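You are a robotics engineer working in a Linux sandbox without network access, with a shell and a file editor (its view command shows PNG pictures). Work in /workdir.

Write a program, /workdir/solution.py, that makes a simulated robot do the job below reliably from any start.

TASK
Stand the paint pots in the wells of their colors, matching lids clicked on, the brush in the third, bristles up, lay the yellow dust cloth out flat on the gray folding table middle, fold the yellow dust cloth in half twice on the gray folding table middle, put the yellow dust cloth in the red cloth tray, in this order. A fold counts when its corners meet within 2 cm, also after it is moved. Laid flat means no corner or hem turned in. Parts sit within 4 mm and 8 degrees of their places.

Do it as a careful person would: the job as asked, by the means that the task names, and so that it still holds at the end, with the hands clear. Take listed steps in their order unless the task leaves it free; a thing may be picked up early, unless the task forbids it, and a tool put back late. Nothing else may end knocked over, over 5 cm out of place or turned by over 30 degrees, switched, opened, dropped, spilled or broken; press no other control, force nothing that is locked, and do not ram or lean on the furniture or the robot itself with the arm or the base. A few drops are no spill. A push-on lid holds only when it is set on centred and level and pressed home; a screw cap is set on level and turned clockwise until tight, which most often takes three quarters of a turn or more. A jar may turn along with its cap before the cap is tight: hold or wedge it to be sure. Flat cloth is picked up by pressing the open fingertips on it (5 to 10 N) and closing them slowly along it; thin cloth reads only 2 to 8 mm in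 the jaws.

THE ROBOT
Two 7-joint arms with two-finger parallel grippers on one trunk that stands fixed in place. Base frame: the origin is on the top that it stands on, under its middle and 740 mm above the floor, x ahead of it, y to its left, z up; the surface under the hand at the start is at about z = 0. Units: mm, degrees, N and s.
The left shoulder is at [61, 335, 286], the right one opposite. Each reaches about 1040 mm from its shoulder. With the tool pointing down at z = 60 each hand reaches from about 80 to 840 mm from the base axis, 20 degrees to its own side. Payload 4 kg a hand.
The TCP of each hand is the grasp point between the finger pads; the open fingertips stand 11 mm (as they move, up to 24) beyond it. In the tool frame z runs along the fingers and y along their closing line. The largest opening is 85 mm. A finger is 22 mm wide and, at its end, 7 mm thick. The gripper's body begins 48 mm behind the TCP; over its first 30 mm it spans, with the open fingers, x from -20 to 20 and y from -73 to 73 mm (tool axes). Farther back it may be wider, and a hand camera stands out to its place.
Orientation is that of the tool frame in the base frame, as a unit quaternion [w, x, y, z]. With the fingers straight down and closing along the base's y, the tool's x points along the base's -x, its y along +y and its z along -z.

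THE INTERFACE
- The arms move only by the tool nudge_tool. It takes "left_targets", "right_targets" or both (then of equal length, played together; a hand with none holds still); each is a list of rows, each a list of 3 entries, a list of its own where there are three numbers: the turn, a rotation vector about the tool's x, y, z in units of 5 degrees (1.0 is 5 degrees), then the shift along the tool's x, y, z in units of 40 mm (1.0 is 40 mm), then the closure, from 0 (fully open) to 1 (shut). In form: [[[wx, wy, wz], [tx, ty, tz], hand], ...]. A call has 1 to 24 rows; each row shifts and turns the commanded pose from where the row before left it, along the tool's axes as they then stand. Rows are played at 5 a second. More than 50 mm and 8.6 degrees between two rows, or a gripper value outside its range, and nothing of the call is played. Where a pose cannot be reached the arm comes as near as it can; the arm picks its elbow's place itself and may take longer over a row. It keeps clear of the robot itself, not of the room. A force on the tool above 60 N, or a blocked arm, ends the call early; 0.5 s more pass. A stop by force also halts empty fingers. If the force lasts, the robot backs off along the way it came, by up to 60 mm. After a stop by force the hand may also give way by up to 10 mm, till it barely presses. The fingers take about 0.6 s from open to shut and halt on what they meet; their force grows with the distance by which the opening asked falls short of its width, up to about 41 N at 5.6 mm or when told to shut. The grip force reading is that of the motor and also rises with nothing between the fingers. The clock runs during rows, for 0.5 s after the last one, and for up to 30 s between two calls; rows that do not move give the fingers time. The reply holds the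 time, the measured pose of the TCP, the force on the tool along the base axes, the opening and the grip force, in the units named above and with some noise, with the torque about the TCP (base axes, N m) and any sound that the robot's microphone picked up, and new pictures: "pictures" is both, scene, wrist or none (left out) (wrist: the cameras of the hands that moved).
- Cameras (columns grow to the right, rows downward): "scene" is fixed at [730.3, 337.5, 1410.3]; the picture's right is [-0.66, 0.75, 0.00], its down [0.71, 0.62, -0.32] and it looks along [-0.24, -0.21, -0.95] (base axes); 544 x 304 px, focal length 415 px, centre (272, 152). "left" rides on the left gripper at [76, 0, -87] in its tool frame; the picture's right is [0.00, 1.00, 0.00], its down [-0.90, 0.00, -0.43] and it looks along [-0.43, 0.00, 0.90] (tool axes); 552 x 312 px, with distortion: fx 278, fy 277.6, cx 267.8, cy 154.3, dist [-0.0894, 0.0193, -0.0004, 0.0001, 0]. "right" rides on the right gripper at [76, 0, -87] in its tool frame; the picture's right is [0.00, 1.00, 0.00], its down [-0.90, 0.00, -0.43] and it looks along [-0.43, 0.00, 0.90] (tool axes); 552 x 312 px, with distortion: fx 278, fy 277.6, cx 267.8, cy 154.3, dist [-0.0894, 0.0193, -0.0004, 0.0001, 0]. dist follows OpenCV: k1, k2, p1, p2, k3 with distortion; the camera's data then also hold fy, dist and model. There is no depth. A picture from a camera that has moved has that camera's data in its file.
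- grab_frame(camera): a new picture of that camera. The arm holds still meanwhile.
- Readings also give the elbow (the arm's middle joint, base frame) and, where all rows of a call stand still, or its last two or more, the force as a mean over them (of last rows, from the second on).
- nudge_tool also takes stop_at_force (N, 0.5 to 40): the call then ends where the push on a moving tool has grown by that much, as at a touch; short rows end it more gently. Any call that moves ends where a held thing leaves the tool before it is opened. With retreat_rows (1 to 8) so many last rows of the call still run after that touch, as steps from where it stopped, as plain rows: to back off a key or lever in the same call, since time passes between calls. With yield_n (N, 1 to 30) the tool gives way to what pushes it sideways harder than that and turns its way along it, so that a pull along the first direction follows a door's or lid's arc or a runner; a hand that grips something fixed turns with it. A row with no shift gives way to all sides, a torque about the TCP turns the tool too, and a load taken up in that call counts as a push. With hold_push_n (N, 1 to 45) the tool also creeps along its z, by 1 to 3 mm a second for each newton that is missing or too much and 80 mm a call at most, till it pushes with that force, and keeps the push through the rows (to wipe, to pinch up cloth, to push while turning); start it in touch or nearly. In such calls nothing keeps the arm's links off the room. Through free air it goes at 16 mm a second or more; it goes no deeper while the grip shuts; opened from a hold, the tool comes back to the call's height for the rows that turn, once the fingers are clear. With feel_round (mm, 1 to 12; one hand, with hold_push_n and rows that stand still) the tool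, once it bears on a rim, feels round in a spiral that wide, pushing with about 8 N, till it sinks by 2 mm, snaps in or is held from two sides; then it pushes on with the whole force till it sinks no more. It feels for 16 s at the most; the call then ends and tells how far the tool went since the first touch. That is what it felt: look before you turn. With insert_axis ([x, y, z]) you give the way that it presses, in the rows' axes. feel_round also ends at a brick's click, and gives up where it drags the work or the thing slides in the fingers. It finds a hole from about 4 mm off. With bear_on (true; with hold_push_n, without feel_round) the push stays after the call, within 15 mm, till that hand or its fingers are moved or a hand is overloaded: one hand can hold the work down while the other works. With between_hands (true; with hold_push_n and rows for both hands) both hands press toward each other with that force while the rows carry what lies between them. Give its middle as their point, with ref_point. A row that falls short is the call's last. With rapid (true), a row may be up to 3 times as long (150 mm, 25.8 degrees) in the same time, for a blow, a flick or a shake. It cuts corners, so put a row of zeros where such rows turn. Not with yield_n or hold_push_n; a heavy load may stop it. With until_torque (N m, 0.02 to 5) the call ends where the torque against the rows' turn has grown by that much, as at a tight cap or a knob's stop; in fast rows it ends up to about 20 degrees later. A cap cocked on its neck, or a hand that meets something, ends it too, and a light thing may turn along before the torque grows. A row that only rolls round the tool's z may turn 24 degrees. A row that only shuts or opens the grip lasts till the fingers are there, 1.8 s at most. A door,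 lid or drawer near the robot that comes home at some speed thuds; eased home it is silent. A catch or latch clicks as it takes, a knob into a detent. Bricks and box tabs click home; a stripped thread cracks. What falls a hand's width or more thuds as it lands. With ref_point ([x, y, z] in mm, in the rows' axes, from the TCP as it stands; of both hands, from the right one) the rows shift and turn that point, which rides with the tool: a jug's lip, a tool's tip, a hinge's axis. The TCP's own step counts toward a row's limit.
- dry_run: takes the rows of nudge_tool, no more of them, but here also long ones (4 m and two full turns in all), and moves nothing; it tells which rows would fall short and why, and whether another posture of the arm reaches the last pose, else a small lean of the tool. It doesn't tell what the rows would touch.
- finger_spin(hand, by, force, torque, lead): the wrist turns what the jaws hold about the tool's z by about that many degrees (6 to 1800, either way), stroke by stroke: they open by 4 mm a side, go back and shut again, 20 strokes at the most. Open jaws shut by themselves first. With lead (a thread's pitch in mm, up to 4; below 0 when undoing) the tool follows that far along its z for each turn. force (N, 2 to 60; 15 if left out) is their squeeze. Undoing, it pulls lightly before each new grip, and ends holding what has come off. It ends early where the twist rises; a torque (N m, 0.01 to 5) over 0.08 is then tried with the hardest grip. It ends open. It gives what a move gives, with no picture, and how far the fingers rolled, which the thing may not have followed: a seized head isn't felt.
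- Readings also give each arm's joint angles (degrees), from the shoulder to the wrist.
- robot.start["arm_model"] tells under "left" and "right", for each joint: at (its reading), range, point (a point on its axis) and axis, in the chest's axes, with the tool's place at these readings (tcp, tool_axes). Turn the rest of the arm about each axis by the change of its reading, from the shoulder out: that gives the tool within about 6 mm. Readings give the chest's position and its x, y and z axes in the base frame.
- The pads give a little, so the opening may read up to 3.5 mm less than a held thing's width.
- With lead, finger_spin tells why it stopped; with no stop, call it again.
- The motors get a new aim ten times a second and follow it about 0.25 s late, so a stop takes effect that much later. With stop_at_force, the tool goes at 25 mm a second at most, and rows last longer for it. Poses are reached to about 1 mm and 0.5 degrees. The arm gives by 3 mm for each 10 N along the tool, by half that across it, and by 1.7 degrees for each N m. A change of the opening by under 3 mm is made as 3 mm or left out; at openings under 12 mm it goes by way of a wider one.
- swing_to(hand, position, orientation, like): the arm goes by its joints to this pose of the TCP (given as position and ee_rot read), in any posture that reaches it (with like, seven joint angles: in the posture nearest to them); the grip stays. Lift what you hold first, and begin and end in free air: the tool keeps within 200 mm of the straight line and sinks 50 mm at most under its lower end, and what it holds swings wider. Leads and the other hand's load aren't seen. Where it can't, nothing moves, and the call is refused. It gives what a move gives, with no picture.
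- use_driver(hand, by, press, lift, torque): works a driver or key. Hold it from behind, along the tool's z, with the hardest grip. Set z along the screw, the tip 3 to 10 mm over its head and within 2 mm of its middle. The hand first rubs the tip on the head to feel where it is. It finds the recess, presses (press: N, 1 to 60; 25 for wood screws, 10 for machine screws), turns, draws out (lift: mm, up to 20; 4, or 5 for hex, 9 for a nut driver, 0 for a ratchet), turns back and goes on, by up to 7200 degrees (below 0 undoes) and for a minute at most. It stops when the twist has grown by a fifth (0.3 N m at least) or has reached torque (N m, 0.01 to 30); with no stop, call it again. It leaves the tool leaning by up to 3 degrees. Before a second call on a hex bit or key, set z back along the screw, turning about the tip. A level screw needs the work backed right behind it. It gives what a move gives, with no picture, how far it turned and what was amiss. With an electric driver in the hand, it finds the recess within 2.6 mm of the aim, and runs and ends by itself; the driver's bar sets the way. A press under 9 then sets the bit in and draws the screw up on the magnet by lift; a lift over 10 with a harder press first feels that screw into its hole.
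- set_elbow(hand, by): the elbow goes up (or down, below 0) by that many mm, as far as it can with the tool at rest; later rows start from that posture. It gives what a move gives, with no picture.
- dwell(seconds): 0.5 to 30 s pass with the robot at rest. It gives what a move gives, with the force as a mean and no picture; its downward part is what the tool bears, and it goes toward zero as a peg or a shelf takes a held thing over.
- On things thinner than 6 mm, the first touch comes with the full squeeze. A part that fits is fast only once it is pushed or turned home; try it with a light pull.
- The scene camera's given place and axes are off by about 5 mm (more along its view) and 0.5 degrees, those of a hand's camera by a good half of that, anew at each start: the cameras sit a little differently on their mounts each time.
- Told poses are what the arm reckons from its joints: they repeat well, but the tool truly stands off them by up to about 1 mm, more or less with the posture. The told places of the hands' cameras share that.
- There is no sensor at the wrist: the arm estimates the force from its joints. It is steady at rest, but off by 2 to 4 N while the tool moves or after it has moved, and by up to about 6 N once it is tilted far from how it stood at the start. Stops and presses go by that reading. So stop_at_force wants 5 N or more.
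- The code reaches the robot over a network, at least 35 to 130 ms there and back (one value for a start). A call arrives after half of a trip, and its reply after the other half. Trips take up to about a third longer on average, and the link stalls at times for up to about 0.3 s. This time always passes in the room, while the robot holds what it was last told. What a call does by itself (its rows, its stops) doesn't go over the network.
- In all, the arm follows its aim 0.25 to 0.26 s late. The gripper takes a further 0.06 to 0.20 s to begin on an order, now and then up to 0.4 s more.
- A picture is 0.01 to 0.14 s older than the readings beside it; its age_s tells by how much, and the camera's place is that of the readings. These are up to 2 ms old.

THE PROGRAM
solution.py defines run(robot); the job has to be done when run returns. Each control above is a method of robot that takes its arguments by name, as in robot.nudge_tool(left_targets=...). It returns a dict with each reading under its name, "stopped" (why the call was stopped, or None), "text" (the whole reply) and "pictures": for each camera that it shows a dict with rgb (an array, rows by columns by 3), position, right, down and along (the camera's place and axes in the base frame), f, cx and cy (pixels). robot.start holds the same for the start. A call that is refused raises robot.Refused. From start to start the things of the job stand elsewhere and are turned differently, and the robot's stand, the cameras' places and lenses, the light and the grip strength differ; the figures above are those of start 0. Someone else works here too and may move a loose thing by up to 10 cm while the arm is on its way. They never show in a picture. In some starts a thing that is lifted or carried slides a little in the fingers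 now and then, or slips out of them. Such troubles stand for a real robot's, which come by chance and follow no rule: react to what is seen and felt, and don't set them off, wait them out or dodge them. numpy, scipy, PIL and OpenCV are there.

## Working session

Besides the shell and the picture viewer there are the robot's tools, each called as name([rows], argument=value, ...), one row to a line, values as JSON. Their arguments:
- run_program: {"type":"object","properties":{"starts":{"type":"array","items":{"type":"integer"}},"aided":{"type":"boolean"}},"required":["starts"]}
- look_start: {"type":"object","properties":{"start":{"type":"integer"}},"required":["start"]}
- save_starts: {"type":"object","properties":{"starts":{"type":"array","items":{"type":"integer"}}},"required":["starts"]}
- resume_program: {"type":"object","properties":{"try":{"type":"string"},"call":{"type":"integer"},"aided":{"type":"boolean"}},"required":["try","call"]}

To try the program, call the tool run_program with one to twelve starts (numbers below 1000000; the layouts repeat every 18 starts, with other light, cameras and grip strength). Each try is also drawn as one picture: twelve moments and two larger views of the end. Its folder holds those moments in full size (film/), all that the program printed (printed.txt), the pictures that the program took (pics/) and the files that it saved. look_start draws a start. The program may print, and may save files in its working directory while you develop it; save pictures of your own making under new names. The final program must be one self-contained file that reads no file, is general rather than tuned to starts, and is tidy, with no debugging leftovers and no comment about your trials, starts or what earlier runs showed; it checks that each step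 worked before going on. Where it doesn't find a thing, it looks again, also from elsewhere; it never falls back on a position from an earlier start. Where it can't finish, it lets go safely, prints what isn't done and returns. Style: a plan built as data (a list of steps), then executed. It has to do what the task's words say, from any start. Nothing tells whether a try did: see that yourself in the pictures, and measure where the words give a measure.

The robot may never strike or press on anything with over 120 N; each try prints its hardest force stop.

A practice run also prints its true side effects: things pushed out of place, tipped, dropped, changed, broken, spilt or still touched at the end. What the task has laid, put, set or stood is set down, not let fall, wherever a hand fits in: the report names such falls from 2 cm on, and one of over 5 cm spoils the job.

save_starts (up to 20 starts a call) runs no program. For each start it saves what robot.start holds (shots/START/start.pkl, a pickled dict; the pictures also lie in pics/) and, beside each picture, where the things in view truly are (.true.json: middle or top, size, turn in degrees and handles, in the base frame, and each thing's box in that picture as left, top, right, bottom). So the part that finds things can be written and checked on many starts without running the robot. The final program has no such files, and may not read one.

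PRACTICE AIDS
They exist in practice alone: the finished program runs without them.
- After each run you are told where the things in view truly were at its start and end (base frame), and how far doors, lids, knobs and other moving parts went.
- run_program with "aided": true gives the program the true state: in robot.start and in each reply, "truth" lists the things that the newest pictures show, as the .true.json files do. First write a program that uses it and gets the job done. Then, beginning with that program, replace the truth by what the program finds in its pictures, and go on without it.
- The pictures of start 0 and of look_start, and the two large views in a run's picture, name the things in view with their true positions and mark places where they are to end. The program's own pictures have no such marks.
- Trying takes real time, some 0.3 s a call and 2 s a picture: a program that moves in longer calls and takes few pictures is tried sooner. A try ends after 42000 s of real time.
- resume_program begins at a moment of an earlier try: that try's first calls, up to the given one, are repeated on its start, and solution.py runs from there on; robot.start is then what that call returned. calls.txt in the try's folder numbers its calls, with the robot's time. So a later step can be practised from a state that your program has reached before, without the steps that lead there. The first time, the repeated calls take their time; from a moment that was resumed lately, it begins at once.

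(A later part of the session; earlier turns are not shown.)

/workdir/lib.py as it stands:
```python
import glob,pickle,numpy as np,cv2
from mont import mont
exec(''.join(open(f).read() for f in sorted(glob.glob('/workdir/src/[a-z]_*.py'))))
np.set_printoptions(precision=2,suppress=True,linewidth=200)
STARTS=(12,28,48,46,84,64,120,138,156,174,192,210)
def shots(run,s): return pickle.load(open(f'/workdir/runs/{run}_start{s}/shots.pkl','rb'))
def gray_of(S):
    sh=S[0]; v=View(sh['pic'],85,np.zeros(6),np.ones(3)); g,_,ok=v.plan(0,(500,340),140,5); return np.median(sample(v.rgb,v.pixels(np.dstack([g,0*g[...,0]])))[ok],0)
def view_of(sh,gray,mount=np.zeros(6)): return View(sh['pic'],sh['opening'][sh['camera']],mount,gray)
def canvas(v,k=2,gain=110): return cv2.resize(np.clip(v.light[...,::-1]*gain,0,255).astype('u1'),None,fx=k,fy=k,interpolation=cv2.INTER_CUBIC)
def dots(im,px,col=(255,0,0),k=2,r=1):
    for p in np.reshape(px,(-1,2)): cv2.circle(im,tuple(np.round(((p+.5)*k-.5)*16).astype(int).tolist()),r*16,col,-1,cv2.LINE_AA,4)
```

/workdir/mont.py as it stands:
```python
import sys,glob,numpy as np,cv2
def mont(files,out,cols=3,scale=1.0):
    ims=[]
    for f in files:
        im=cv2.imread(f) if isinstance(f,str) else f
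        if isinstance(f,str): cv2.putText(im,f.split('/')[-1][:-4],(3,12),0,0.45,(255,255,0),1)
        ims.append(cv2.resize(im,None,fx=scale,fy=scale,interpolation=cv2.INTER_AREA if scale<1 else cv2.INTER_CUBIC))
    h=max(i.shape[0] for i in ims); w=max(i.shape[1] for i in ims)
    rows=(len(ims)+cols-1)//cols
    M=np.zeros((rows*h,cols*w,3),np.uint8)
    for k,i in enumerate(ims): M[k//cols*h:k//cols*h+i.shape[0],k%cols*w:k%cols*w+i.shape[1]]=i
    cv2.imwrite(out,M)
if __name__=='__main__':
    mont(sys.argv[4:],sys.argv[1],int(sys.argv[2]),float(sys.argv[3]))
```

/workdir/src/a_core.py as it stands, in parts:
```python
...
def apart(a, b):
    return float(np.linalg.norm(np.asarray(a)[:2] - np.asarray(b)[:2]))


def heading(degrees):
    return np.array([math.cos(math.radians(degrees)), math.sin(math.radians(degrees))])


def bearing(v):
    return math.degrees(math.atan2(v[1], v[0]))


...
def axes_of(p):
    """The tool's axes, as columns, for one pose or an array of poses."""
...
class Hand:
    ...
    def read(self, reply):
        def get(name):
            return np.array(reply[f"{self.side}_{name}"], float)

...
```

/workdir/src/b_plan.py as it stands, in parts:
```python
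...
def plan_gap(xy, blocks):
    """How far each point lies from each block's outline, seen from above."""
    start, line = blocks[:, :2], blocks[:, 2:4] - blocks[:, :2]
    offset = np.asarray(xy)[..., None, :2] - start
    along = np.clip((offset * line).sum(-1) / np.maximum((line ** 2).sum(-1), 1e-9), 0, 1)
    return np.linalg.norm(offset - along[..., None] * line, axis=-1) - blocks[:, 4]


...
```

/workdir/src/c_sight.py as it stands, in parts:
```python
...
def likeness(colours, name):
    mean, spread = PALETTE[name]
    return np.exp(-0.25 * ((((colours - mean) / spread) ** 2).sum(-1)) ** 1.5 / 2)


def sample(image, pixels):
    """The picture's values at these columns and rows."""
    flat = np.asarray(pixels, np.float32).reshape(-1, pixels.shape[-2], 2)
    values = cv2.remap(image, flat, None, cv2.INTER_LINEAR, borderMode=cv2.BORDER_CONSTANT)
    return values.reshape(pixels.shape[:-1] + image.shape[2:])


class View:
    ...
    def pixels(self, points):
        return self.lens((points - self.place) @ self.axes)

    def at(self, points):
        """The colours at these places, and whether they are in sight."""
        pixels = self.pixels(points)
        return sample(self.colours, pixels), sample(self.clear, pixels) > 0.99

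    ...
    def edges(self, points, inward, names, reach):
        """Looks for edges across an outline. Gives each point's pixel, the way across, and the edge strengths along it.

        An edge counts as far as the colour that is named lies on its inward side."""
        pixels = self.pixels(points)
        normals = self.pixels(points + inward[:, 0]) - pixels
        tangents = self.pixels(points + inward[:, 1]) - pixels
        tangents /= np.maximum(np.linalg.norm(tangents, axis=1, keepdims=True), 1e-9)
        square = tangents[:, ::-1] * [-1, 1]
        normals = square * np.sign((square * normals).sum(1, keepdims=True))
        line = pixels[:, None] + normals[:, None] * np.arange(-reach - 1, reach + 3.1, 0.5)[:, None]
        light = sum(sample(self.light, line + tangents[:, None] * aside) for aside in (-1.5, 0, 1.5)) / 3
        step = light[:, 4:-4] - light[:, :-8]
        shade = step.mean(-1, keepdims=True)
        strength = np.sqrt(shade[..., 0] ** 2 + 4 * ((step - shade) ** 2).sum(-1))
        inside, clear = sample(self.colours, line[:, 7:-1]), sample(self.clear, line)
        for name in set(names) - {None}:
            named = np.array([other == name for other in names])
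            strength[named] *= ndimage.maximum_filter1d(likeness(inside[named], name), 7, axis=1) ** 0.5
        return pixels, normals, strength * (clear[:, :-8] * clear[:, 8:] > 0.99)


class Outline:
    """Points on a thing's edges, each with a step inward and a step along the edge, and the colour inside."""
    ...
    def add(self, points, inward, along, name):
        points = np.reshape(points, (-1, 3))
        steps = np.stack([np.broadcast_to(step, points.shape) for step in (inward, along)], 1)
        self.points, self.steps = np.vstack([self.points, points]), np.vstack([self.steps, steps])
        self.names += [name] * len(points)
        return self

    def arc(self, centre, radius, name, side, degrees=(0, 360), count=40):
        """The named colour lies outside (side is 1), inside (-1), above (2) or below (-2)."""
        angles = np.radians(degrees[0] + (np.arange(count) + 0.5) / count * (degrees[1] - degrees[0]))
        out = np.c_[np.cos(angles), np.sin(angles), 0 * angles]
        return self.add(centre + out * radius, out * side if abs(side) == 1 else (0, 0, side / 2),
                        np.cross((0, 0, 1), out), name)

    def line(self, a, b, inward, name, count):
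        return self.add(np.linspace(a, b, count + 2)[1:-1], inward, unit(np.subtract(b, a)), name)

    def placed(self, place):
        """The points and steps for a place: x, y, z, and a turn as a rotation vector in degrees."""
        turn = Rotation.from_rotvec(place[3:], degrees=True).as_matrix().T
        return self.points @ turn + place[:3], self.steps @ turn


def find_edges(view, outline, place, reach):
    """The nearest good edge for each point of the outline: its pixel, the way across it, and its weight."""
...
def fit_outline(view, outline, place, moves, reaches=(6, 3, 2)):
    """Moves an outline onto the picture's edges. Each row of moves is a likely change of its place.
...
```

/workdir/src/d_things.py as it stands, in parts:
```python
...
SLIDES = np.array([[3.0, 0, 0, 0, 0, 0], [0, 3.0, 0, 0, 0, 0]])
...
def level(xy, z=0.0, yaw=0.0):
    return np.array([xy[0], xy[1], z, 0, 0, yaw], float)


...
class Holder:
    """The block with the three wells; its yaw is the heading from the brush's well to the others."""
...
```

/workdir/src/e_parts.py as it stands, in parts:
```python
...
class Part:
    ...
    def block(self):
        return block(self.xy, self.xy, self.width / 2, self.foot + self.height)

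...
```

View /workdir/v/a.png

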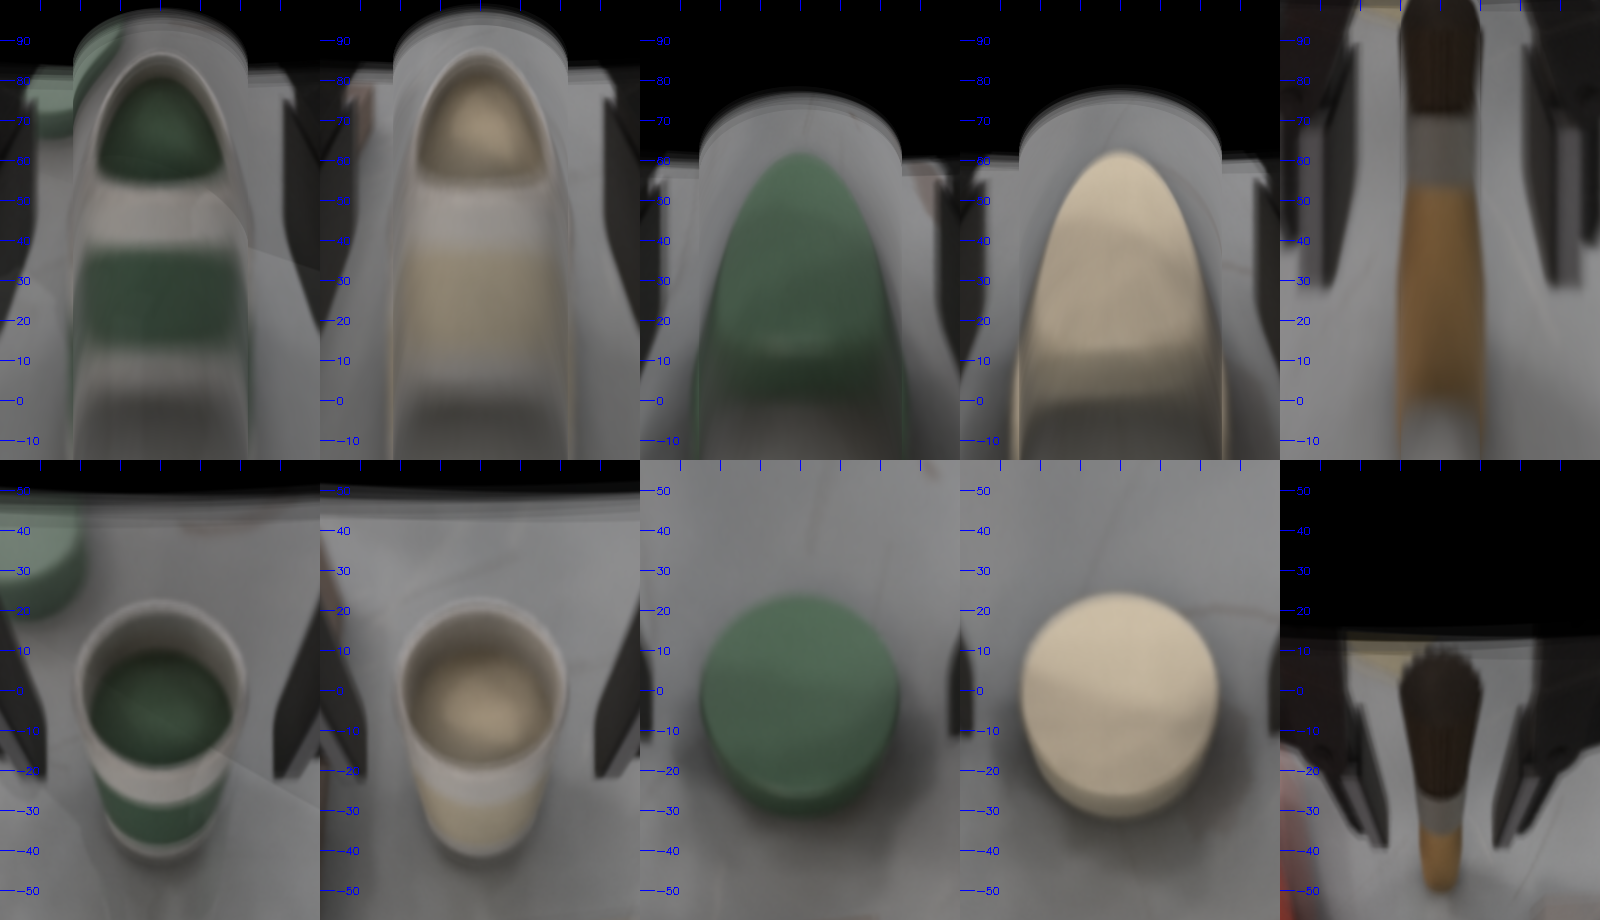

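```bash
cd /workdir
cat >> src/d_things.py <<'E'


class Part:
    """A round thing that stands on its end. Its place is that of the middle of its underside."""
    WIDTH, HEIGHT, GRIP, SQUEEZE = 0.0, 0.0, 0.0, 3.5       # the fingertips take it GRIP above its underside
    RINGS, WALLS, PATCHES = (), (), ()

    def __init__(self, name, colour):
        self.name, self.colour = name, colour
        self.xy, self.foot = None, 0.0

    @property
    def place(self):
        return level(self.xy, self.foot)

    @property
    def blocks(self):
        return [block(self.xy, self.xy, self.WIDTH / 2, self.foot + self.HEIGHT)]

    def outline(self, view, place, hidden=0.0):
        """Its edges above some height. A ring shows on its near side, on its far side, or all round."""
        camera = Rotation.from_rotvec(place[3:], degrees=True).inv().apply(view.place - place[:3])
        facing, outline = bearing(camera), Outline()
        half = math.degrees(math.acos(min(1.0, self.WIDTH / 2 / np.linalg.norm(camera[:2]))))
        spans = {"near": (-0.8 * half, 0.8 * half), "far": (half, 360 - half), "all": (0, 360)}
        for z, radius, shows, name, side in self.RINGS:
            count = int(np.ptp(spans[shows]) * radius / 170)
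            if z >= hidden and count:
                outline.arc((0, 0, z), radius, name or self.colour, side, np.add(spans[shows], facing), count)
        for (low, high, name), side in itertools.product(self.WALLS, (-half, half)):
            out = np.r_[heading(facing + side), 0]
            if half > 40 and low[0] >= hidden:
                outline.line(out * low[1] + (0, 0, low[0]), out * high[1] + (0, 0, high[0]), -out, name or self.colour,
                             int((high[0] - low[0]) / 5))
        return outline

    def fit(self, view, place, moves=SLIDES, reaches=(6, 3, 2), hidden=0.0):
        return fit_outline(view, self.outline(view, place, hidden), place, moves, reaches)

    def match(self, view, places, foot=0.0):
        """How well its colours show, were it to stand at each of these places; and the share of it that is in sight."""
        toward = view.place[:2] - places
        distance = np.linalg.norm(toward, axis=1, keepdims=True) + 1e-6
        toward, slant = (toward / distance)[:, None], distance[:, 0] / (view.place[2] - foot)
        score, weights, sight = 0.0, 1e-6, []
        for z, radius, degrees, name, weight, upright in self.PATCHES:
            angles = np.radians(np.linspace(*degrees, 7))[:, None]
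            xy = places[:, None] + radius * (toward * np.cos(angles) + toward[..., ::-1] * [-1, 1] * np.sin(angles))
            colours, seen = view.at(np.dstack([xy, np.full(xy.shape[:2], foot + z)]))
            share = weight * (np.clip(slant * 3, 0, 1) if upright else 1)
            score = score + share * (likeness(colours, name or self.colour) * seen).sum(1) / np.maximum(seen.sum(1), 1)
            weights = weights + np.maximum(share, 0)
            sight.append(seen.mean(1))
        return score / weights, np.mean(sight, 0)


class Pot(Part):
    WIDTH, HEIGHT, GRIP = 44.0, 50.0, 24.0
    RINGS = ((50, 22.0, "far", "white", -1), (50, 19.8, "all", "white", 1), (37.5, 22.2, "near", None, -2),
             (12.5, 22.2, "near", None, 2))
    WALLS = (((13, 22.2), (37, 22.2), None),)
    PATCHES = ((50, 5, (-150, 150), None, 0.5, False), (50, 14, (-80, 80), None, 1, False),
               (25, 22, (-50, 50), None, 1.5, True), (46, 21.5, (-60, 60), "white", 1, False),
               (50, 21, (80, 280), "white", 0.5, False), (50, 27, (95, 265), None, -1, False),
               (0, 28, (-85, 85), None, -1, False))


class Lid(Part):
    WIDTH, HEIGHT, GRIP, SQUEEZE = 51.0, 13.0, 2.5, 7.0
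    RINGS = ((13, 25.5, "far", None, -1), (0, 25.5, "near", None, 2))
    PATCHES = ((13, 8, (-150, 150), None, 1, False), (13, 16, (-154, 154), None, 1, False),
               (13, 22, (-77, 77), None, 1, False), (13, 22, (103, 257), None, 1, False),
               (13, 30, (95, 265), None, -1, False), (0, 31, (-85, 85), None, -1, False))


class Brush(Part):
    WIDTH, HEIGHT, GRIP = 21.0, 92.0, 40.0
    RINGS = ((0, 9.5, "near", "handle", 2), (52.5, 9.3, "near", "handle", -2), (70.5, 9.0, "near", "bristles", 2),
             (92, 10.5, "far", "bristles", -1))
    WALLS = (((4, 10.3), (30, 10.3), "handle"), ((30, 10.3), (52, 9.3), "handle"), ((71, 9.0), (91, 10.5), "bristles"))
    PATCHES = ((92, 3, (-150, 150), "bristles", 1, False), (92, 7, (-150, 150), "bristles", 1, False),
               (14, 10, (-40, 40), "handle", 1, True), (38, 10, (-40, 40), "handle", 1, True),
               (92, 16, (80, 280), "bristles", -1, False), (0, 17, (-100, 100), "bristles", -0.5, False),
               (0, 17, (-100, 100), "handle", -0.5, False))


def sightings(part, views, grid):
    """The places on a grid at which a part shows best in these pictures, each with its score."""
    total, count = np.zeros(len(grid)), np.zeros(len(grid))
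    z, _, _, name, *_ = part.PATCHES[0]
    likely = np.zeros(len(grid), bool)
    for view, offset in itertools.product(views, ((0, 0), (12, 0), (-12, 0))):
        colours, seen = view.at(np.c_[grid + offset, np.full(len(grid), z)].reshape(-1, 1, 3)[None, :, 0])
        likely |= (likeness(colours[0], name or part.colour) > 0.3) & seen[0]
    for view in views if likely.any() else ():
        score, sight = part.match(view, grid[likely])
        total[likely] += score * (sight > 0.75)
        count[likely] += sight > 0.75
    scores, found = total / np.maximum(count, 1), []
    while scores.max() > 0.15 and len(found) < 3:
        best = np.argmax(scores)
        found.append((float(scores[best]), grid[best]))
        scores[np.linalg.norm(grid - grid[best], axis=1) < 45] = 0
    return found
E
python3 - <<'E'
import re
s=open('/workdir/src/c_sight.py').read()
s=s.replace('''    flat = np.asarray(pixels, np.float32).reshape(-1, pixels.shape[-2], 2)
    values = cv2.remap(image, flat, None, cv2.INTER_LINEAR, borderMode=cv2.BORDER_CONSTANT)
    return values.reshape(pixels.shape[:-1] + image.shape[2:])''','''    count = pixels.size // 2
    table = np.resize(np.float32(pixels), (count // 256 + 1, 256, 2))
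    values = cv2.remap(image, table, None, cv2.INTER_LINEAR, borderMode=cv2.BORDER_CONSTANT)
    return values.reshape((-1,) + image.shape[2:])[:count].reshape(pixels.shape[:-1] + image.shape[2:])''')
open('/workdir/src/c_sight.py','w').write(s)
s=open('/workdir/src/d_things.py').read()
s=s.replace('''view.at(np.c_[grid + offset, np.full(len(grid), z)].reshape(-1, 1, 3)[None, :, 0])
        likely |= (likeness(colours[0], name or part.colour) > 0.3) & seen[0]''','''view.at(np.c_[grid + offset, np.full(len(grid), z)])
        likely |= (likeness(colours, name or part.colour) > 0.3) & seen''')
open('/workdir/src/d_things.py','w').write(s)
E
cat >> lib.py <<'E'
def all_parts(): return [Pot('green paint pot','green'),Pot('cream paint pot','cream'),Lid('green pot lid','green'),Lid('cream pot lid','cream'),Brush('stubby touch-up brush','handle')]
E
cat > t_seek.py <<'E'
from lib import *
import time,sys
for run,starts,tags in(('013',STARTS,('survey',)),('005',(0,1,3,4,5,6,7,10,11,12,15,16),('survey','survey2','top'))):
  for s in starts:
    S=shots(run,s); sv=[sh for sh in S if sh['tag'] in tags and sh['camera']=='left']
    for sh in sv: sh.setdefault('opening',{'left':85})
    g=gray_of(sv); V=[view_of(sh,g) for sh in sv]; T={}
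    for sh in S[:6]: T.update(sh['truth'])
    hc=np.array(T['pot holder']['centre'][:2]); H=Holder(); H.xy=hc
    grid=np.mgrid[200:hc[0]+140:4.,-250:hc[1]+416:4.].reshape(2,-1).T; grid=grid[plan_gap(grid,np.array(H.blocks)).min(1)>8]
    t=time.time(); out=[]
    for p in all_parts():
        f=sightings(p,V,grid); c=T.get(p.name,{'centre':[0,0]})['centre']
        out.append(' '.join(f'{sc:.2f}/{apart(xy,c):.0f}' for sc,xy in f).ljust(27))
    print(run,s,len(V),'|'.join(out),f'{time.time()-t:.1f}')
E
python3 t_seek.py
```

```text
013 12 2 0.85/4 0.66/110 0.30/45    |0.83/2 0.79/131 0.42/166   |0.97/2 0.52/116            |0.95/1 0.65/135 0.16/230   |0.84/2 0.24/421 0.22/352    0.2
013 28 2 0.93/4 0.63/250 0.29/42    |0.78/370 0.55/8 0.36/311   |0.95/2 0.54/259            |0.90/4 0.56/382            |0.88/5 0.31/444 0.26/505    0.2
013 48 2 0.87/4 0.65/116 0.31/50    |0.84/5 0.76/126 0.43/172   |0.97/4 0.54/112            |0.92/6 0.69/140 0.18/319   |0.86/4 0.27/413 0.21/348    0.3
013 46 2 0.94/4 0.64/250 0.28/42    |0.78/370 0.55/8 0.36/312   |0.96/2 0.55/259            |0.90/4 0.51/380            |0.90/5 0.26/501 0.22/439    0.2
013 84 2 0.84/4 0.67/108 0.30/42    |0.75/136 0.74/4 0.44/164   |0.98/4 0.51/120            |0.92/6 0.64/131 0.18/435   |0.86/5 0.27/421 0.26/355    0.3
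013 64 2 0.90/1 0.65/249 0.29/45    |0.85/6 0.79/375 0.38/315   |0.96/4 0.56/258            |0.95/2 0.65/382            |0.85/4 0.24/505 0.24/440    0.2
013 120 2 0.86/2 0.66/112 0.31/48    |0.83/4 0.75/127 0.42/167   |0.96/4 0.53/115            |0.91/5 0.70/134 0.21/195   |0.82/7 0.26/421 0.21/348    0.2
013 138 2 0.85/2 0.65/113            |0.81/3 0.79/129 0.41/164   |0.96/2 0.51/112            |0.92/3 0.66/132 0.17/193   |0.81/2 0.27/417 0.22/352    0.2
013 156 2 0.90/4 0.65/107            |0.89/5 0.78/132 0.41/161   |0.96/6 0.57/118            |0.97/5 0.69/134            |0.82/6 0.25/417 0.21/352    0.2
013 174 2 0.90/4 0.65/113 0.31/42    |0.84/4 0.79/134 0.42/163   |0.96/2 0.54/112            |0.95/4 0.67/132            |0.77/2 0.23/405 0.18/353    0.2
013 192 2 0.92/2 0.65/113            |0.84/1 0.77/129 0.43/164   |0.96/2 0.57/113            |0.95/1 0.68/136 0.18/190   |0.82/2 0.24/401 0.18/352    0.2
013 210 2 0.88/4 0.66/113 0.31/45    |0.81/4 0.77/130 0.41/163   |0.97/2 0.53/112            |0.95/4 0.66/132            |0.78/2 0.27/353 0.25/397    0.2Traceback (most recent call last):
  File "/workdir/t_seek.py", line 9, in <module>
    hc=np.array(T['pot holder']['centre'][:2]); H=Holder(); H.xy=hc
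                ~^^^^^^^^^^^^^^
KeyError: 'pot holder'
```

```bash
cd /workdir; cat >> lib.py <<'E'
def layout(n):
    import json; T={}
    for f in glob.glob(f'/workdir/shots/{n%18}/**/*.true.json',recursive=True):
        d=json.load(open(f)); d=d if isinstance(d,list) else d.get('things',d)
        for t in d: T[t['name']]=t
    return T
E
sed -i "s/g=gray_of(sv); V=\[view_of(sh,g) for sh in sv\]; T={}/g=gray_of(sv); V=[view_of(sh,g) for sh in sv]; T=layout(s)/" t_seek.py
python3 - <<'E'
s=open('/workdir/src/d_things.py').read()
s=s.replace('''(46, 21.5, (-60, 60), "white", 1, False),
               (50, 21, (80, 280), "white", 0.5, False), (50, 27, (95, 265), None, -1, False),
               (0, 28, (-85, 85), None, -1, False))''','''(46, 21.5, (-60, 60), "white", 1, False),
               (46, 21.5, (-60, 60), None, -1, False), (50, 21, (80, 280), "white", 0.5, False),
               (50, 27, (95, 265), None, -1, False), (0, 28, (-85, 85), None, -1, False))''')
open('/workdir/src/d_things.py','w').write(s)
E
python3 t_seek.py; python3 - <<'E'
from lib import *
print([(sh['tag'],sh['camera'],sh['pic']['position']) for sh in shots('005',3)])
E
```

```text
013 12 2 0.85/4 0.48/112 0.30/45    |0.80/2 0.58/131 0.41/166   |0.97/2 0.52/116            |0.95/1 0.65/135 0.16/230   |0.84/2 0.24/421 0.22/352    0.2
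013 28 2 0.93/4 0.42/247 0.29/42    |0.57/370 0.49/8 0.35/289   |0.95/2 0.54/259            |0.90/4 0.56/382            |0.88/5 0.31/444 0.26/505    0.2
013 48 2 0.87/4 0.46/117 0.31/50    |0.81/5 0.54/126 0.41/172   |0.97/4 0.54/112            |0.92/6 0.69/140 0.18/319   |0.86/4 0.27/413 0.21/348    0.2
013 46 2 0.94/4 0.43/247 0.28/42    |0.57/370 0.49/8 0.35/292   |0.96/2 0.55/259            |0.90/4 0.51/380            |0.90/5 0.26/501 0.22/439    0.2
013 84 2 0.84/4 0.46/112 0.30/42    |0.71/4 0.53/136 0.42/164   |0.98/4 0.51/120            |0.92/6 0.64/131 0.18/435   |0.86/5 0.27/421 0.26/355    0.2
013 64 2 0.90/1 0.44/246 0.29/45    |0.82/6 0.57/375 0.38/254   |0.96/4 0.56/258            |0.95/2 0.65/382            |0.85/4 0.24/505 0.24/440    0.2
013 120 2 0.86/2 0.48/115 0.31/48    |0.78/4 0.54/127 0.41/167   |0.96/4 0.53/115            |0.91/5 0.70/134 0.21/195   |0.82/7 0.26/421 0.21/348    0.2
013 138 2 0.85/2 0.47/115            |0.76/3 0.57/129 0.40/164   |0.96/2 0.51/112            |0.92/3 0.66/132 0.17/193   |0.81/2 0.27/417 0.22/352    0.2
013 156 2 0.90/4 0.45/115            |0.84/5 0.56/131 0.40/161   |0.96/6 0.57/118            |0.97/5 0.69/134            |0.82/6 0.25/417 0.21/352    0.2
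013 174 2 0.89/4 0.48/115 0.31/42    |0.80/4 0.57/134 0.41/163   |0.96/2 0.54/112            |0.95/4 0.67/132            |0.77/2 0.23/405 0.18/353    0.2
013 192 2 0.92/2 0.46/115            |0.78/3 0.55/129 0.42/164   |0.96/2 0.57/113            |0.95/1 0.68/136 0.18/190   |0.82/2 0.24/401 0.18/352    0.2
013 210 2 0.88/4 0.48/115 0.31/45    |0.76/4 0.55/130 0.40/163   |0.97/2 0.53/112            |0.95/4 0.66/132            |0.78/2 0.27/353 0.25/397    0.2
005 0 2 0.78/3 0.39/102            |0.75/5 0.49/161 0.40/257   |0.92/5 0.54/112            |0.86/3 0.66/167 0.20/515   |0.83/4 0.36/283 0.34/305    0.2
005 1 2 0.76/2 0.26/103            |0.75/1 0.55/137 0.40/264   |0.96/5 0.52/106            |0.85/1 0.62/143 0.18/289   |0.86/4 0.36/303 0.30/362    0.2
005 3 2 0.79/3 0.51/167 0.20/120   |0.77/1 0.44/136 0.42/217   |0.97/2 0.51/159            |0.91/5 0.68/141 0.19/452   |0.80/1 0.30/353 0.26/142    0.2
005 4 2 0.80/3 0.42/183 0.30/43    |0.78/3 0.50/182 0.36/277   |0.94/6 0.60/194            |0.91/4 0.71/183 0.19/304   |0.80/4 0.35/332 0.35/312    0.3
005 5 2 0.83/0 0.40/255 0.29/46    |0.78/4 0.55/107 0.41/228   |0.96/1 0.57/272            |0.94/4 0.68/107 0.16/502   |0.87/0 0.32/381 0.27/337    0.2
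005 6 2 0.78/3 0.46/173 0.22/130   |0.76/1 0.52/267 0.36/311   |0.98/1 0.54/172            |0.79/2 0.63/279 0.16/189   |0.83/1 0.42/284 0.38/388    0.2
005 7 2 0.82/6 0.38/153            |0.75/4 0.45/249 0.39/305   |0.94/5 0.55/171            |0.89/7 0.63/250 0.18/259   |0.87/7 0.38/304 0.33/324    0.2
005 10 2 0.77/5 0.46/244 0.28/41    |0.76/3 0.45/371 0.40/332   |0.87/6 0.57/252            |0.91/4 0.59/392 0.21/443   |0.90/5 0.39/275 0.26/246    0.2
005 11 2 0.72/3 0.36/83             |0.76/4 0.54/118 0.44/221   |0.96/5 0.53/91             |0.89/7 0.61/117 0.20/178   |0.77/2 0.25/325 0.22/126    0.2
005 12 2 0.72/2 0.42/112            |0.75/2 0.57/136 0.41/283   |0.98/2 0.50/110            |0.93/1 0.62/138 0.16/224   |0.83/2 0.32/351 0.28/98     0.2
005 15 2 0.73/9 0.44/394 0.27/54    |0.81/5 0.53/298 0.37/112   |0.95/2 0.41/393            |0.89/7 0.68/304 0.20/429   |0.75/8 0.36/302 0.30/334    0.2
005 16 2 0.81/2 0.45/220 0.30/47    |0.78/2 0.56/223 0.41/158   |0.92/5 0.55/232            |0.88/2 0.66/232 0.16/166   |0.86/5 0.41/295 0.36/320    0.2
[('survey', 'left', array([469.9, 320.2, 560.3])), ('survey', 'right', array([329.5, -60.8, 559.2])), ('survey2', 'left', array([469.8, 420.9, 459.9])), ('top', 'right', array([270.9, -43.1, 398.6])), ('hang', 'scene', array([ 561.4,  215.2, 1410. ])), ('hang', 'left', array([280.9,  86.8, 466.2])), ('laid', 'scene', array([ 561.4,  215.2, 1410. ])), ('flat', 'right', array([168.3, -28.9, 477.5]))]
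```

```bash
cd /workdir; cat > t_fit.py <<'E'
from lib import *
import time,sys
M=pickle.load(open('mounts013.pkl','rb')); rng=np.random.default_rng(0)
ims=[]
D={s:shots('013',s) for s in STARTS}; G={s:gray_of(D[s]) for s in STARTS}
def groups(p,v,pl,hid):
    o=p.outline(v,pl,hid); f,n,w=find_edges(v,o,pl,2); P,st=o.placed(pl); px=v.pixels(P)
    miss=((f-px)*n).sum(1); mm=((v.pixels(P+st[:,0])-px)*n).sum(1)
    key=[(round(z,1),round(math.hypot(x,y),1)) if abs(s[1,2])<.5 else ('wall',nm,z>30) for (x,y,z),s,nm in zip(o.points,o.steps,o.names)]
    return key,miss/mm,w
for p in all_parts():
    for tag in ('hover','near','around','held','left'):
        E=[];R={}
        for s in STARTS:
            sh=[x for x in D[s] if x['tag']==tag+' '+p.name][-1]
            if p.name not in sh['truth']: continue
            t=sh['truth'][p.name]; v=view_of(sh,G[s],M[s]); foot=t.get('foot_top_z',[0])[0]
            true=level(t['centre'],foot); hid=17 if tag=='left' and 'lid' not in p.name else 0
            if tag=='held':
                A=axes_of(sh['pose']); mv=np.array([np.r_[A[:,0]*4,0,0,0],np.r_[A[:,2]*4,0,0,0],np.r_[A[:,1]*.5,0,0,0],np.r_[0,0,0,A[:,1]*2]])
                pl=true+rng.normal(size=4)*.4@mv
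                for _ in range(2): pl,sc=p.fit(v,pl,mv,(8,4,2))
            else:
                pl,sc=p.fit(v,true+rng.normal(size=2)*.5@SLIDES,hidden=hid)
            E.append(np.r_[(pl-true)[:3],np.linalg.norm(pl[3:]),sc])
            for k,m,w in zip(*groups(p,v,pl,hid)): R.setdefault(k,[]).append((m,w))
            if s==int(sys.argv[1]) and tag in('near','held','left'):
                im=canvas(v); o=p.outline(v,pl,hid); f,n,w=find_edges(v,o,pl,2); dots(im,v.pixels(o.placed(pl)[0]),(0,0,255)); dots(im,f[w>.3],(255,255,0))
                c=v.pixels(pl[:3]+(0,0,p.HEIGHT/2))*2; x,y=int(np.clip(c[0]-160,0,784)),int(np.clip(c[1]-170,0,284)); ims.append(im[y:y+340,x:x+320])
        E=np.array(E); print(p.name[:12],tag.ljust(6),len(E),'mean',E.mean(0)[:4],'sd',E.std(0)[:4],'max',abs(E).max(0)[:4],'share',E[:,4].min().round(2),E[:,4].mean().round(2))
        if tag in('near','held'): print('      ',{k:(round(float(np.average(np.array(a)[:,0],weights=np.array(a)[:,1]+1e-6)),2),round(float(np.mean(np.array(a)[:,1])),1)) for k,a in R.items()}.__repr__().replace('np.float64','').replace('np.',''))
mont(ims[0::3]+ims[1::3]+ims[2::3],'v/a.png',5)
E
python3 t_fit.py 28
```

```text
green paint  hover  12 mean [-0.31  0.11  0.    0.  ] sd [0.84 0.69 0.   0.  ] max [1.74 1.35 0.   0.  ] share 0.62 0.86
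green paint  near   12 mean [-0.27  0.32  0.    0.  ] sd [0.54 0.9  0.   0.  ] max [1.38 2.01 0.   0.  ] share 0.24 0.76
       {((50.0), 22.0): (0.3, 0.8), ((50.0), 19.8): (-0.02, 0.8), ((37.5), 22.2): (-0.44, 0.8), ((12.5), 22.2): (0.45, 0.8), ('wall', 'green', False_): (0.05, 0.2), ('wall', 'green', True_): (-0.12, 0.0)}
green paint  around 12 mean [-0.11 -0.01  0.    0.  ] sd [0.81 0.91 0.   0.  ] max [1.68 2.02 0.   0.  ] share 0.08 0.71
green paint  held   12 mean [-0.45  0.15 -0.86  0.5 ] sd [1.15 0.47 1.03 0.34] max [2.04 0.88 3.   1.2 ] share 0.7 0.83
       {((50.0), 22.0): (0.14, 0.5), ((50.0), 19.8): (0.19, 0.5), ((37.5), 22.2): (-0.27, 0.8), ((12.5), 22.2): (-0.02, 1.0), ('wall', 'green', False_): (0.13, 0.1), ('wall', 'green', True_): (-0.22, 0.0)}
green paint  left   12 mean [-0.17  0.08  0.    0.  ] sd [0.79 0.66 0.   0.  ] max [1.49 1.44 0.   0.  ] share 0.25 0.87
cream paint  hover  12 mean [0.08 0.03 0.   0.  ] sd [0.91 0.91 0.   0.  ] max [1.92 1.53 0.   0.  ] share 0.41 0.8
cream paint  near   12 mean [0.38 0.16 0.   0.  ] sd [0.84 0.65 0.   0.  ] max [2.33 1.36 0.   0.  ] share 0.33 0.72
       {((50.0), 22.0): (0.26, 1.0), ((50.0), 19.8): (-0.02, 0.8), ((37.5), 22.2): (-0.37, 0.6), ((12.5), 22.2): (-1.46, 0.6), ('wall', 'cream', False_): (0.06, 0.9), ('wall', 'cream', True_): (0.19, 0.8)}
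cream paint  around 12 mean [-0.12  0.28  0.    0.  ] sd [1.09 0.74 0.   0.  ] max [1.83 2.13 0.   0.  ] share 0.34 0.71
cream paint  held   12 mean [ 1.12 -0.07  0.88  0.96] sd [2.56 0.5  1.64 1.22] max [6.28 0.92 4.54 3.47] share 0.52 0.73
       {((50.0), 22.0): (0.25, 0.5), ((50.0), 19.8): (0.17, 0.5), ((37.5), 22.2): (-0.59, 0.5), ((12.5), 22.2): (-0.14, 0.6), ('wall', 'cream', False_): (-0.01, 0.1), ('wall', 'cream', True_): (0.77, 0.0)}
cream paint  left   12 mean [0.13 0.18 0.   0.  ] sd [1.35 0.66 0.   0.  ] max [2.61 1.41 0.   0.  ] share 0.13 0.79
green pot li hover  12 mean [-0.76 -0.42  0.    0.  ] sd [1.22 0.89 0.   0.  ] max [3.4  2.56 0.   0.  ] share 0.28 0.69
green pot li near   12 mean [ 0.53 -0.21  0.    0.  ] sd [0.94 0.53 0.   0.  ] max [2.58 1.   0.   0.  ] share 0.59 0.75
       {((13.0), 25.5): (0.15, 1.0), ((0.0), 25.5): (1.86, 0.6)}
green pot li around 12 mean [ 0.75 -0.13  0.    0.  ] sd [1.04 0.59 0.   0.  ] max [2.84 1.27 0.   0.  ] share 0.35 0.63
green pot li held   12 mean [-0.74  0.07 -1.11  0.38] sd [0.86 0.69 0.52 0.36] max [2.07 1.57 1.92 1.27] share 0.73 0.9
       {((13.0), 25.5): (0.0, 0.6), ((0.0), 25.5): (0.03, 0.9)}
green pot li left   12 mean [-0.01  0.09  0.    0.  ] sd [1.12 0.8  0.   0.  ] max [2.29 2.03 0.   0.  ] share 0.45 0.7Traceback (most recent call last):
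  File "/workdir/t_fit.py", line 15, in <module>
    sh=[x for x in D[s] if x['tag']==tag+' '+p.name][-1]
       ~~~~~~~~~~~~~~~~~~~~~~~~~~~~~~~~~~~~~~~~~~~~~^^^^
IndexError: list index out of range
```

View /workdir/v/a.png

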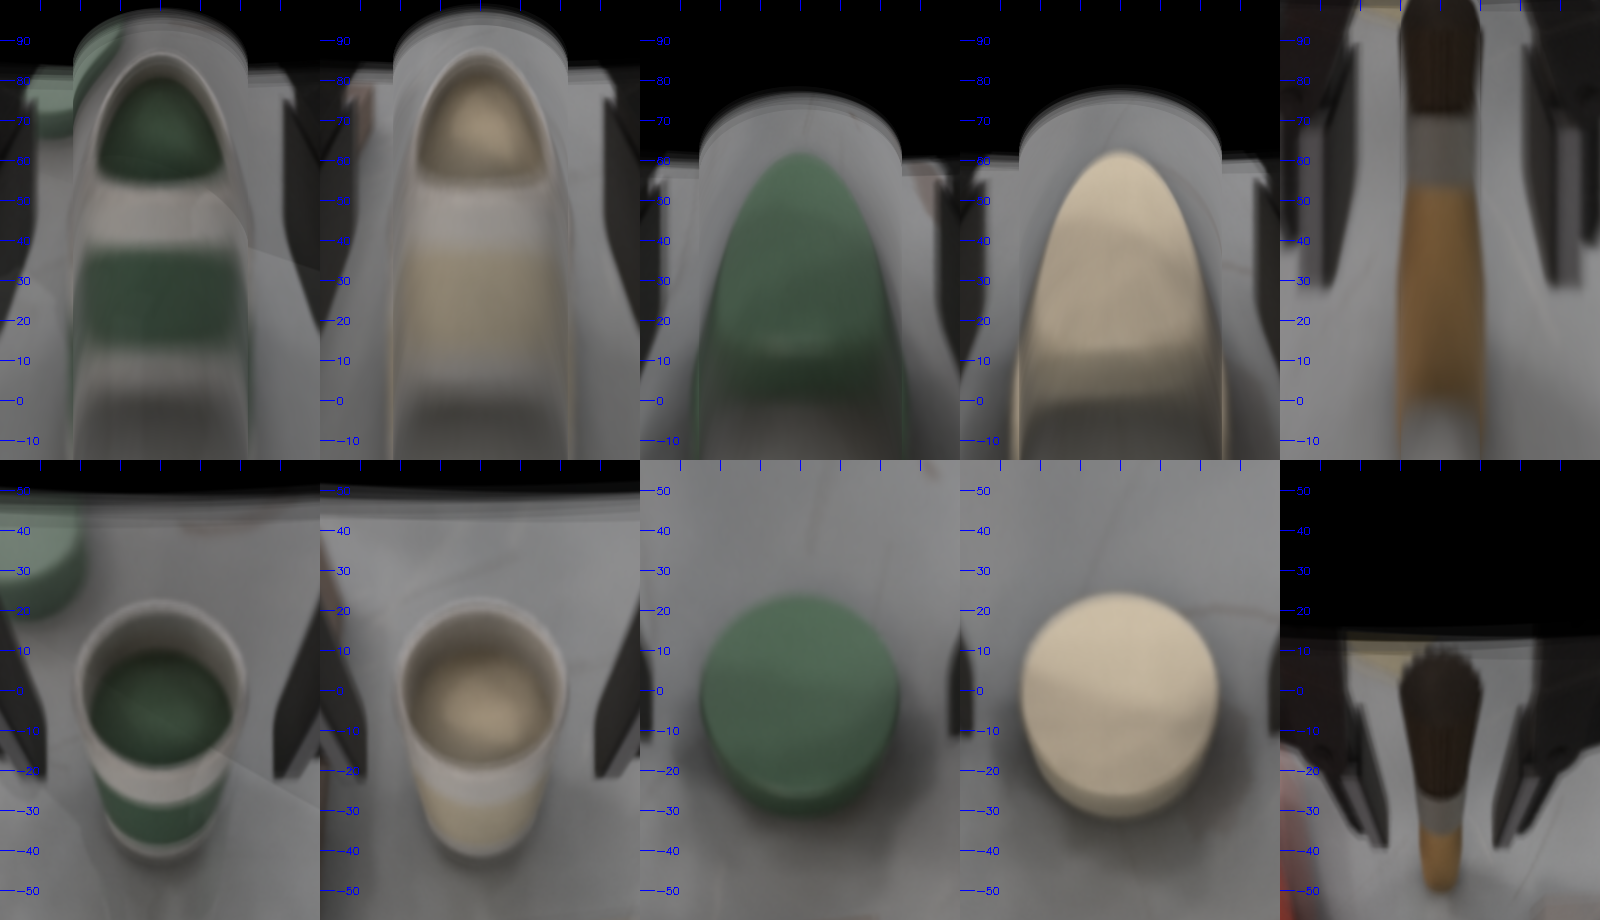

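```bash
cd /workdir; python3 - <<'E'
s=open('/workdir/src/c_sight.py').read()
s=s.replace('''            strength[named] *= ndimage.maximum_filter1d(likeness(inside[named], name), 7, axis=1) ** 0.5
''','''            strength[named] *= ndimage.maximum_filter1d(likeness(inside[named], name), 7, axis=1) ** 0.5
            if name == "white":
                strength[named] *= shade[named, :, 0] > 0
''')
open('/workdir/src/c_sight.py','w').write(s)
s=open('t_fit.py').read()
s=s.replace("sh=[x for x in D[s] if x['tag']==tag+' '+p.name][-1]\n","sh=([dict(truth={})]+[x for x in D[s] if x['tag']==tag+' '+p.name])[-1]\n")
open('t_fit.py','w').write(s)
E
python3 t_fit.py 28
```

```text
green paint  hover  12 mean [-0.31  0.11  0.    0.  ] sd [0.84 0.71 0.   0.  ] max [1.74 1.35 0.   0.  ] share 0.9 0.91
green paint  near   12 mean [-0.29  0.07  0.    0.  ] sd [0.74 0.58 0.   0.  ] max [1.4  1.06 0.   0.  ] share 0.27 0.86
       {((50.0), 22.0): (0.31, 0.9), ((50.0), 19.8): (-0.03, 0.9), ((37.5), 22.2): (-0.43, 0.9), ((12.5), 22.2): (0.43, 0.9), ('wall', 'green', False_): (0.02, 0.2), ('wall', 'green', True_): (-0.09, 0.0)}
green paint  around 12 mean [-0.32 -0.01  0.    0.  ] sd [0.82 0.64 0.   0.  ] max [1.68 1.12 0.   0.  ] share 0.08 0.75
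green paint  held   12 mean [-0.19  0.13  0.    0.38] sd [0.95 0.47 0.36 0.37] max [1.62 0.93 0.7  1.5 ] share 0.89 0.93
       {((50.0), 22.0): (0.26, 0.5), ((50.0), 19.8): (0.16, 0.6), ((37.5), 22.2): (-0.31, 0.8), ((12.5), 22.2): (0.0, 1.0), ('wall', 'green', False_): (0.22, 0.1), ('wall', 'green', True_): (-0.23, 0.0)}
green paint  left   12 mean [-0.39  0.07  0.    0.  ] sd [1.09 0.72 0.   0.  ] max [2.95 1.44 0.   0.  ] share 0.04 0.9
cream paint  hover  12 mean [-0.11  0.17  0.    0.  ] sd [0.99 0.83 0.   0.  ] max [1.92 1.55 0.   0.  ] share 0.4 0.84
cream paint  near   12 mean [-0.13  0.1   0.    0.  ] sd [0.91 0.67 0.   0.  ] max [1.75 1.35 0.   0.  ] share 0.81 0.85
       {((50.0), 22.0): (0.29, 1.0), ((50.0), 19.8): (0.0, 1.0), ((37.5), 22.2): (-0.55, 0.7), ((12.5), 22.2): (-1.19, 0.5), ('wall', 'cream', False_): (-0.04, 0.9), ('wall', 'cream', True_): (0.05, 0.8)}
cream paint  around 12 mean [-0.16  0.09  0.    0.  ] sd [1.07 0.64 0.   0.  ] max [1.85 1.11 0.   0.  ] share 0.67 0.74
cream paint  held   12 mean [ 0.51 -0.08 -0.32  0.8 ] sd [2.01 0.52 2.97 0.97] max [5.54 0.93 9.43 2.76] share 0.24 0.7
       {((50.0), 22.0): (0.28, 0.4), ((50.0), 19.8): (0.19, 0.5), ((37.5), 22.2): (-0.55, 0.5), ((12.5), 22.2): (-0.12, 0.6), ('wall', 'cream', False_): (0.14, 0.1), ('wall', 'cream', True_): (0.77, 0.0)}
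cream paint  left   12 mean [0.05 0.   0.   0.  ] sd [1.17 0.42 0.   0.  ] max [2.56 1.03 0.   0.  ] share 0.11 0.89
green pot li hover  12 mean [-0.76 -0.42  0.    0.  ] sd [1.22 0.89 0.   0.  ] max [3.4  2.56 0.   0.  ] share 0.28 0.69
green pot li near   12 mean [ 0.53 -0.21  0.    0.  ] sd [0.94 0.53 0.   0.  ] max [2.58 1.   0.   0.  ] share 0.59 0.75
       {((13.0), 25.5): (0.15, 1.0), ((0.0), 25.5): (1.86, 0.6)}
green pot li around 12 mean [ 0.75 -0.13  0.    0.  ] sd [1.04 0.59 0.   0.  ] max [2.84 1.27 0.   0.  ] share 0.35 0.63
green pot li held   12 mean [-0.74  0.07 -1.11  0.38] sd [0.86 0.69 0.52 0.36] max [2.07 1.57 1.92 1.27] share 0.73 0.9
       {((13.0), 25.5): (0.0, 0.6), ((0.0), 25.5): (0.03, 0.9)}
green pot li left   12 mean [-0.01  0.09  0.    0.  ] sd [1.12 0.8  0.   0.  ] max [2.29 2.03 0.   0.  ] share 0.45 0.7
cream pot li hover  11 mean [-0.03  0.07  0.    0.  ] sd [1.17 0.67 0.   0.  ] max [2.62 1.11 0.   0.  ] share 0.14 0.77
cream pot li near   11 mean [-0.33 -0.46  0.    0.  ] sd [0.97 0.61 0.   0.  ] max [2.97 1.46 0.   0.  ] share 0.28 0.77
       {((13.0), 25.5): (0.28, 0.8), ((0.0), 25.5): (0.58, 0.9)}
cream pot li around 11 mean [-0.28 -0.3   0.    0.  ] sd [2.15 0.54 0.   0.  ] max [6.68 1.13 0.   0.  ] share 0.31 0.62
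cream pot li held   11 mean [-0.6  -0.12 -0.83  0.67] sd [0.92 0.53 0.46 0.62] max [2.05 1.09 1.54 2.29] share 0.77 0.87
       {((13.0), 25.5): (0.02, 0.5), ((0.0), 25.5): (-0.07, 0.8)}
cream pot li left   11 mean [-0.09 -0.06  0.    0.  ] sd [0.74 0.48 0.   0.  ] max [1.3  0.83 0.   0.  ] share 0.11 0.64
stubby touch hover  11 mean [0.63 0.2  0.   0.  ] sd [0.77 0.48 0.   0.  ] max [2.23 0.92 0.   0.  ] share 0.78 0.88
stubby touch near   11 mean [0.69 0.14 0.   0.  ] sd [0.85 0.47 0.   0.  ] max [2.44 0.84 0.   0.  ] share 0.78 0.86
       {((0.0), 9.5): (-2.17, 1.0), ((52.5), 9.3): (-1.11, 0.9), ((70.5), 9.0): (0.04, 1.0), ((92.0), 10.5): (0.18, 0.9), ('wall', 'handle', False_): (-0.46, 0.9), ('wall', 'handle', True_): (-0.48, 0.6), ('wall', 'bristles', True_): (0.19, 1.0)}
stubby touch around 11 mean [0.78 0.07 0.   0.  ] sd [0.83 0.49 0.   0.  ] max [2.52 1.06 0.   0.  ] share 0.7 0.79
stubby touch held   11 mean [ 0.68 -0.21 -0.4   0.79] sd [0.94 0.46 0.69 0.31] max [2.37 1.1  1.29 1.33] share 0.33 0.59
       {((0.0), 9.5): (-0.38, 0.7), ((52.5), 9.3): (-0.29, 0.5), ((70.5), 9.0): (-0.24, 0.3), ((92.0), 10.5): (0.01, 0.2), ('wall', 'handle', False_): (-0.19, 0.3), ('wall', 'handle', True_): (0.59, 0.0), ('wall', 'bristles', True_): (-0.53, 0.0)}
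stubby touch left   11 mean [0.37 0.1  0.   0.  ] sd [1.19 1.09 0.   0.  ] max [2.39 2.97 0.   0.  ] share 0.1 0.61
```

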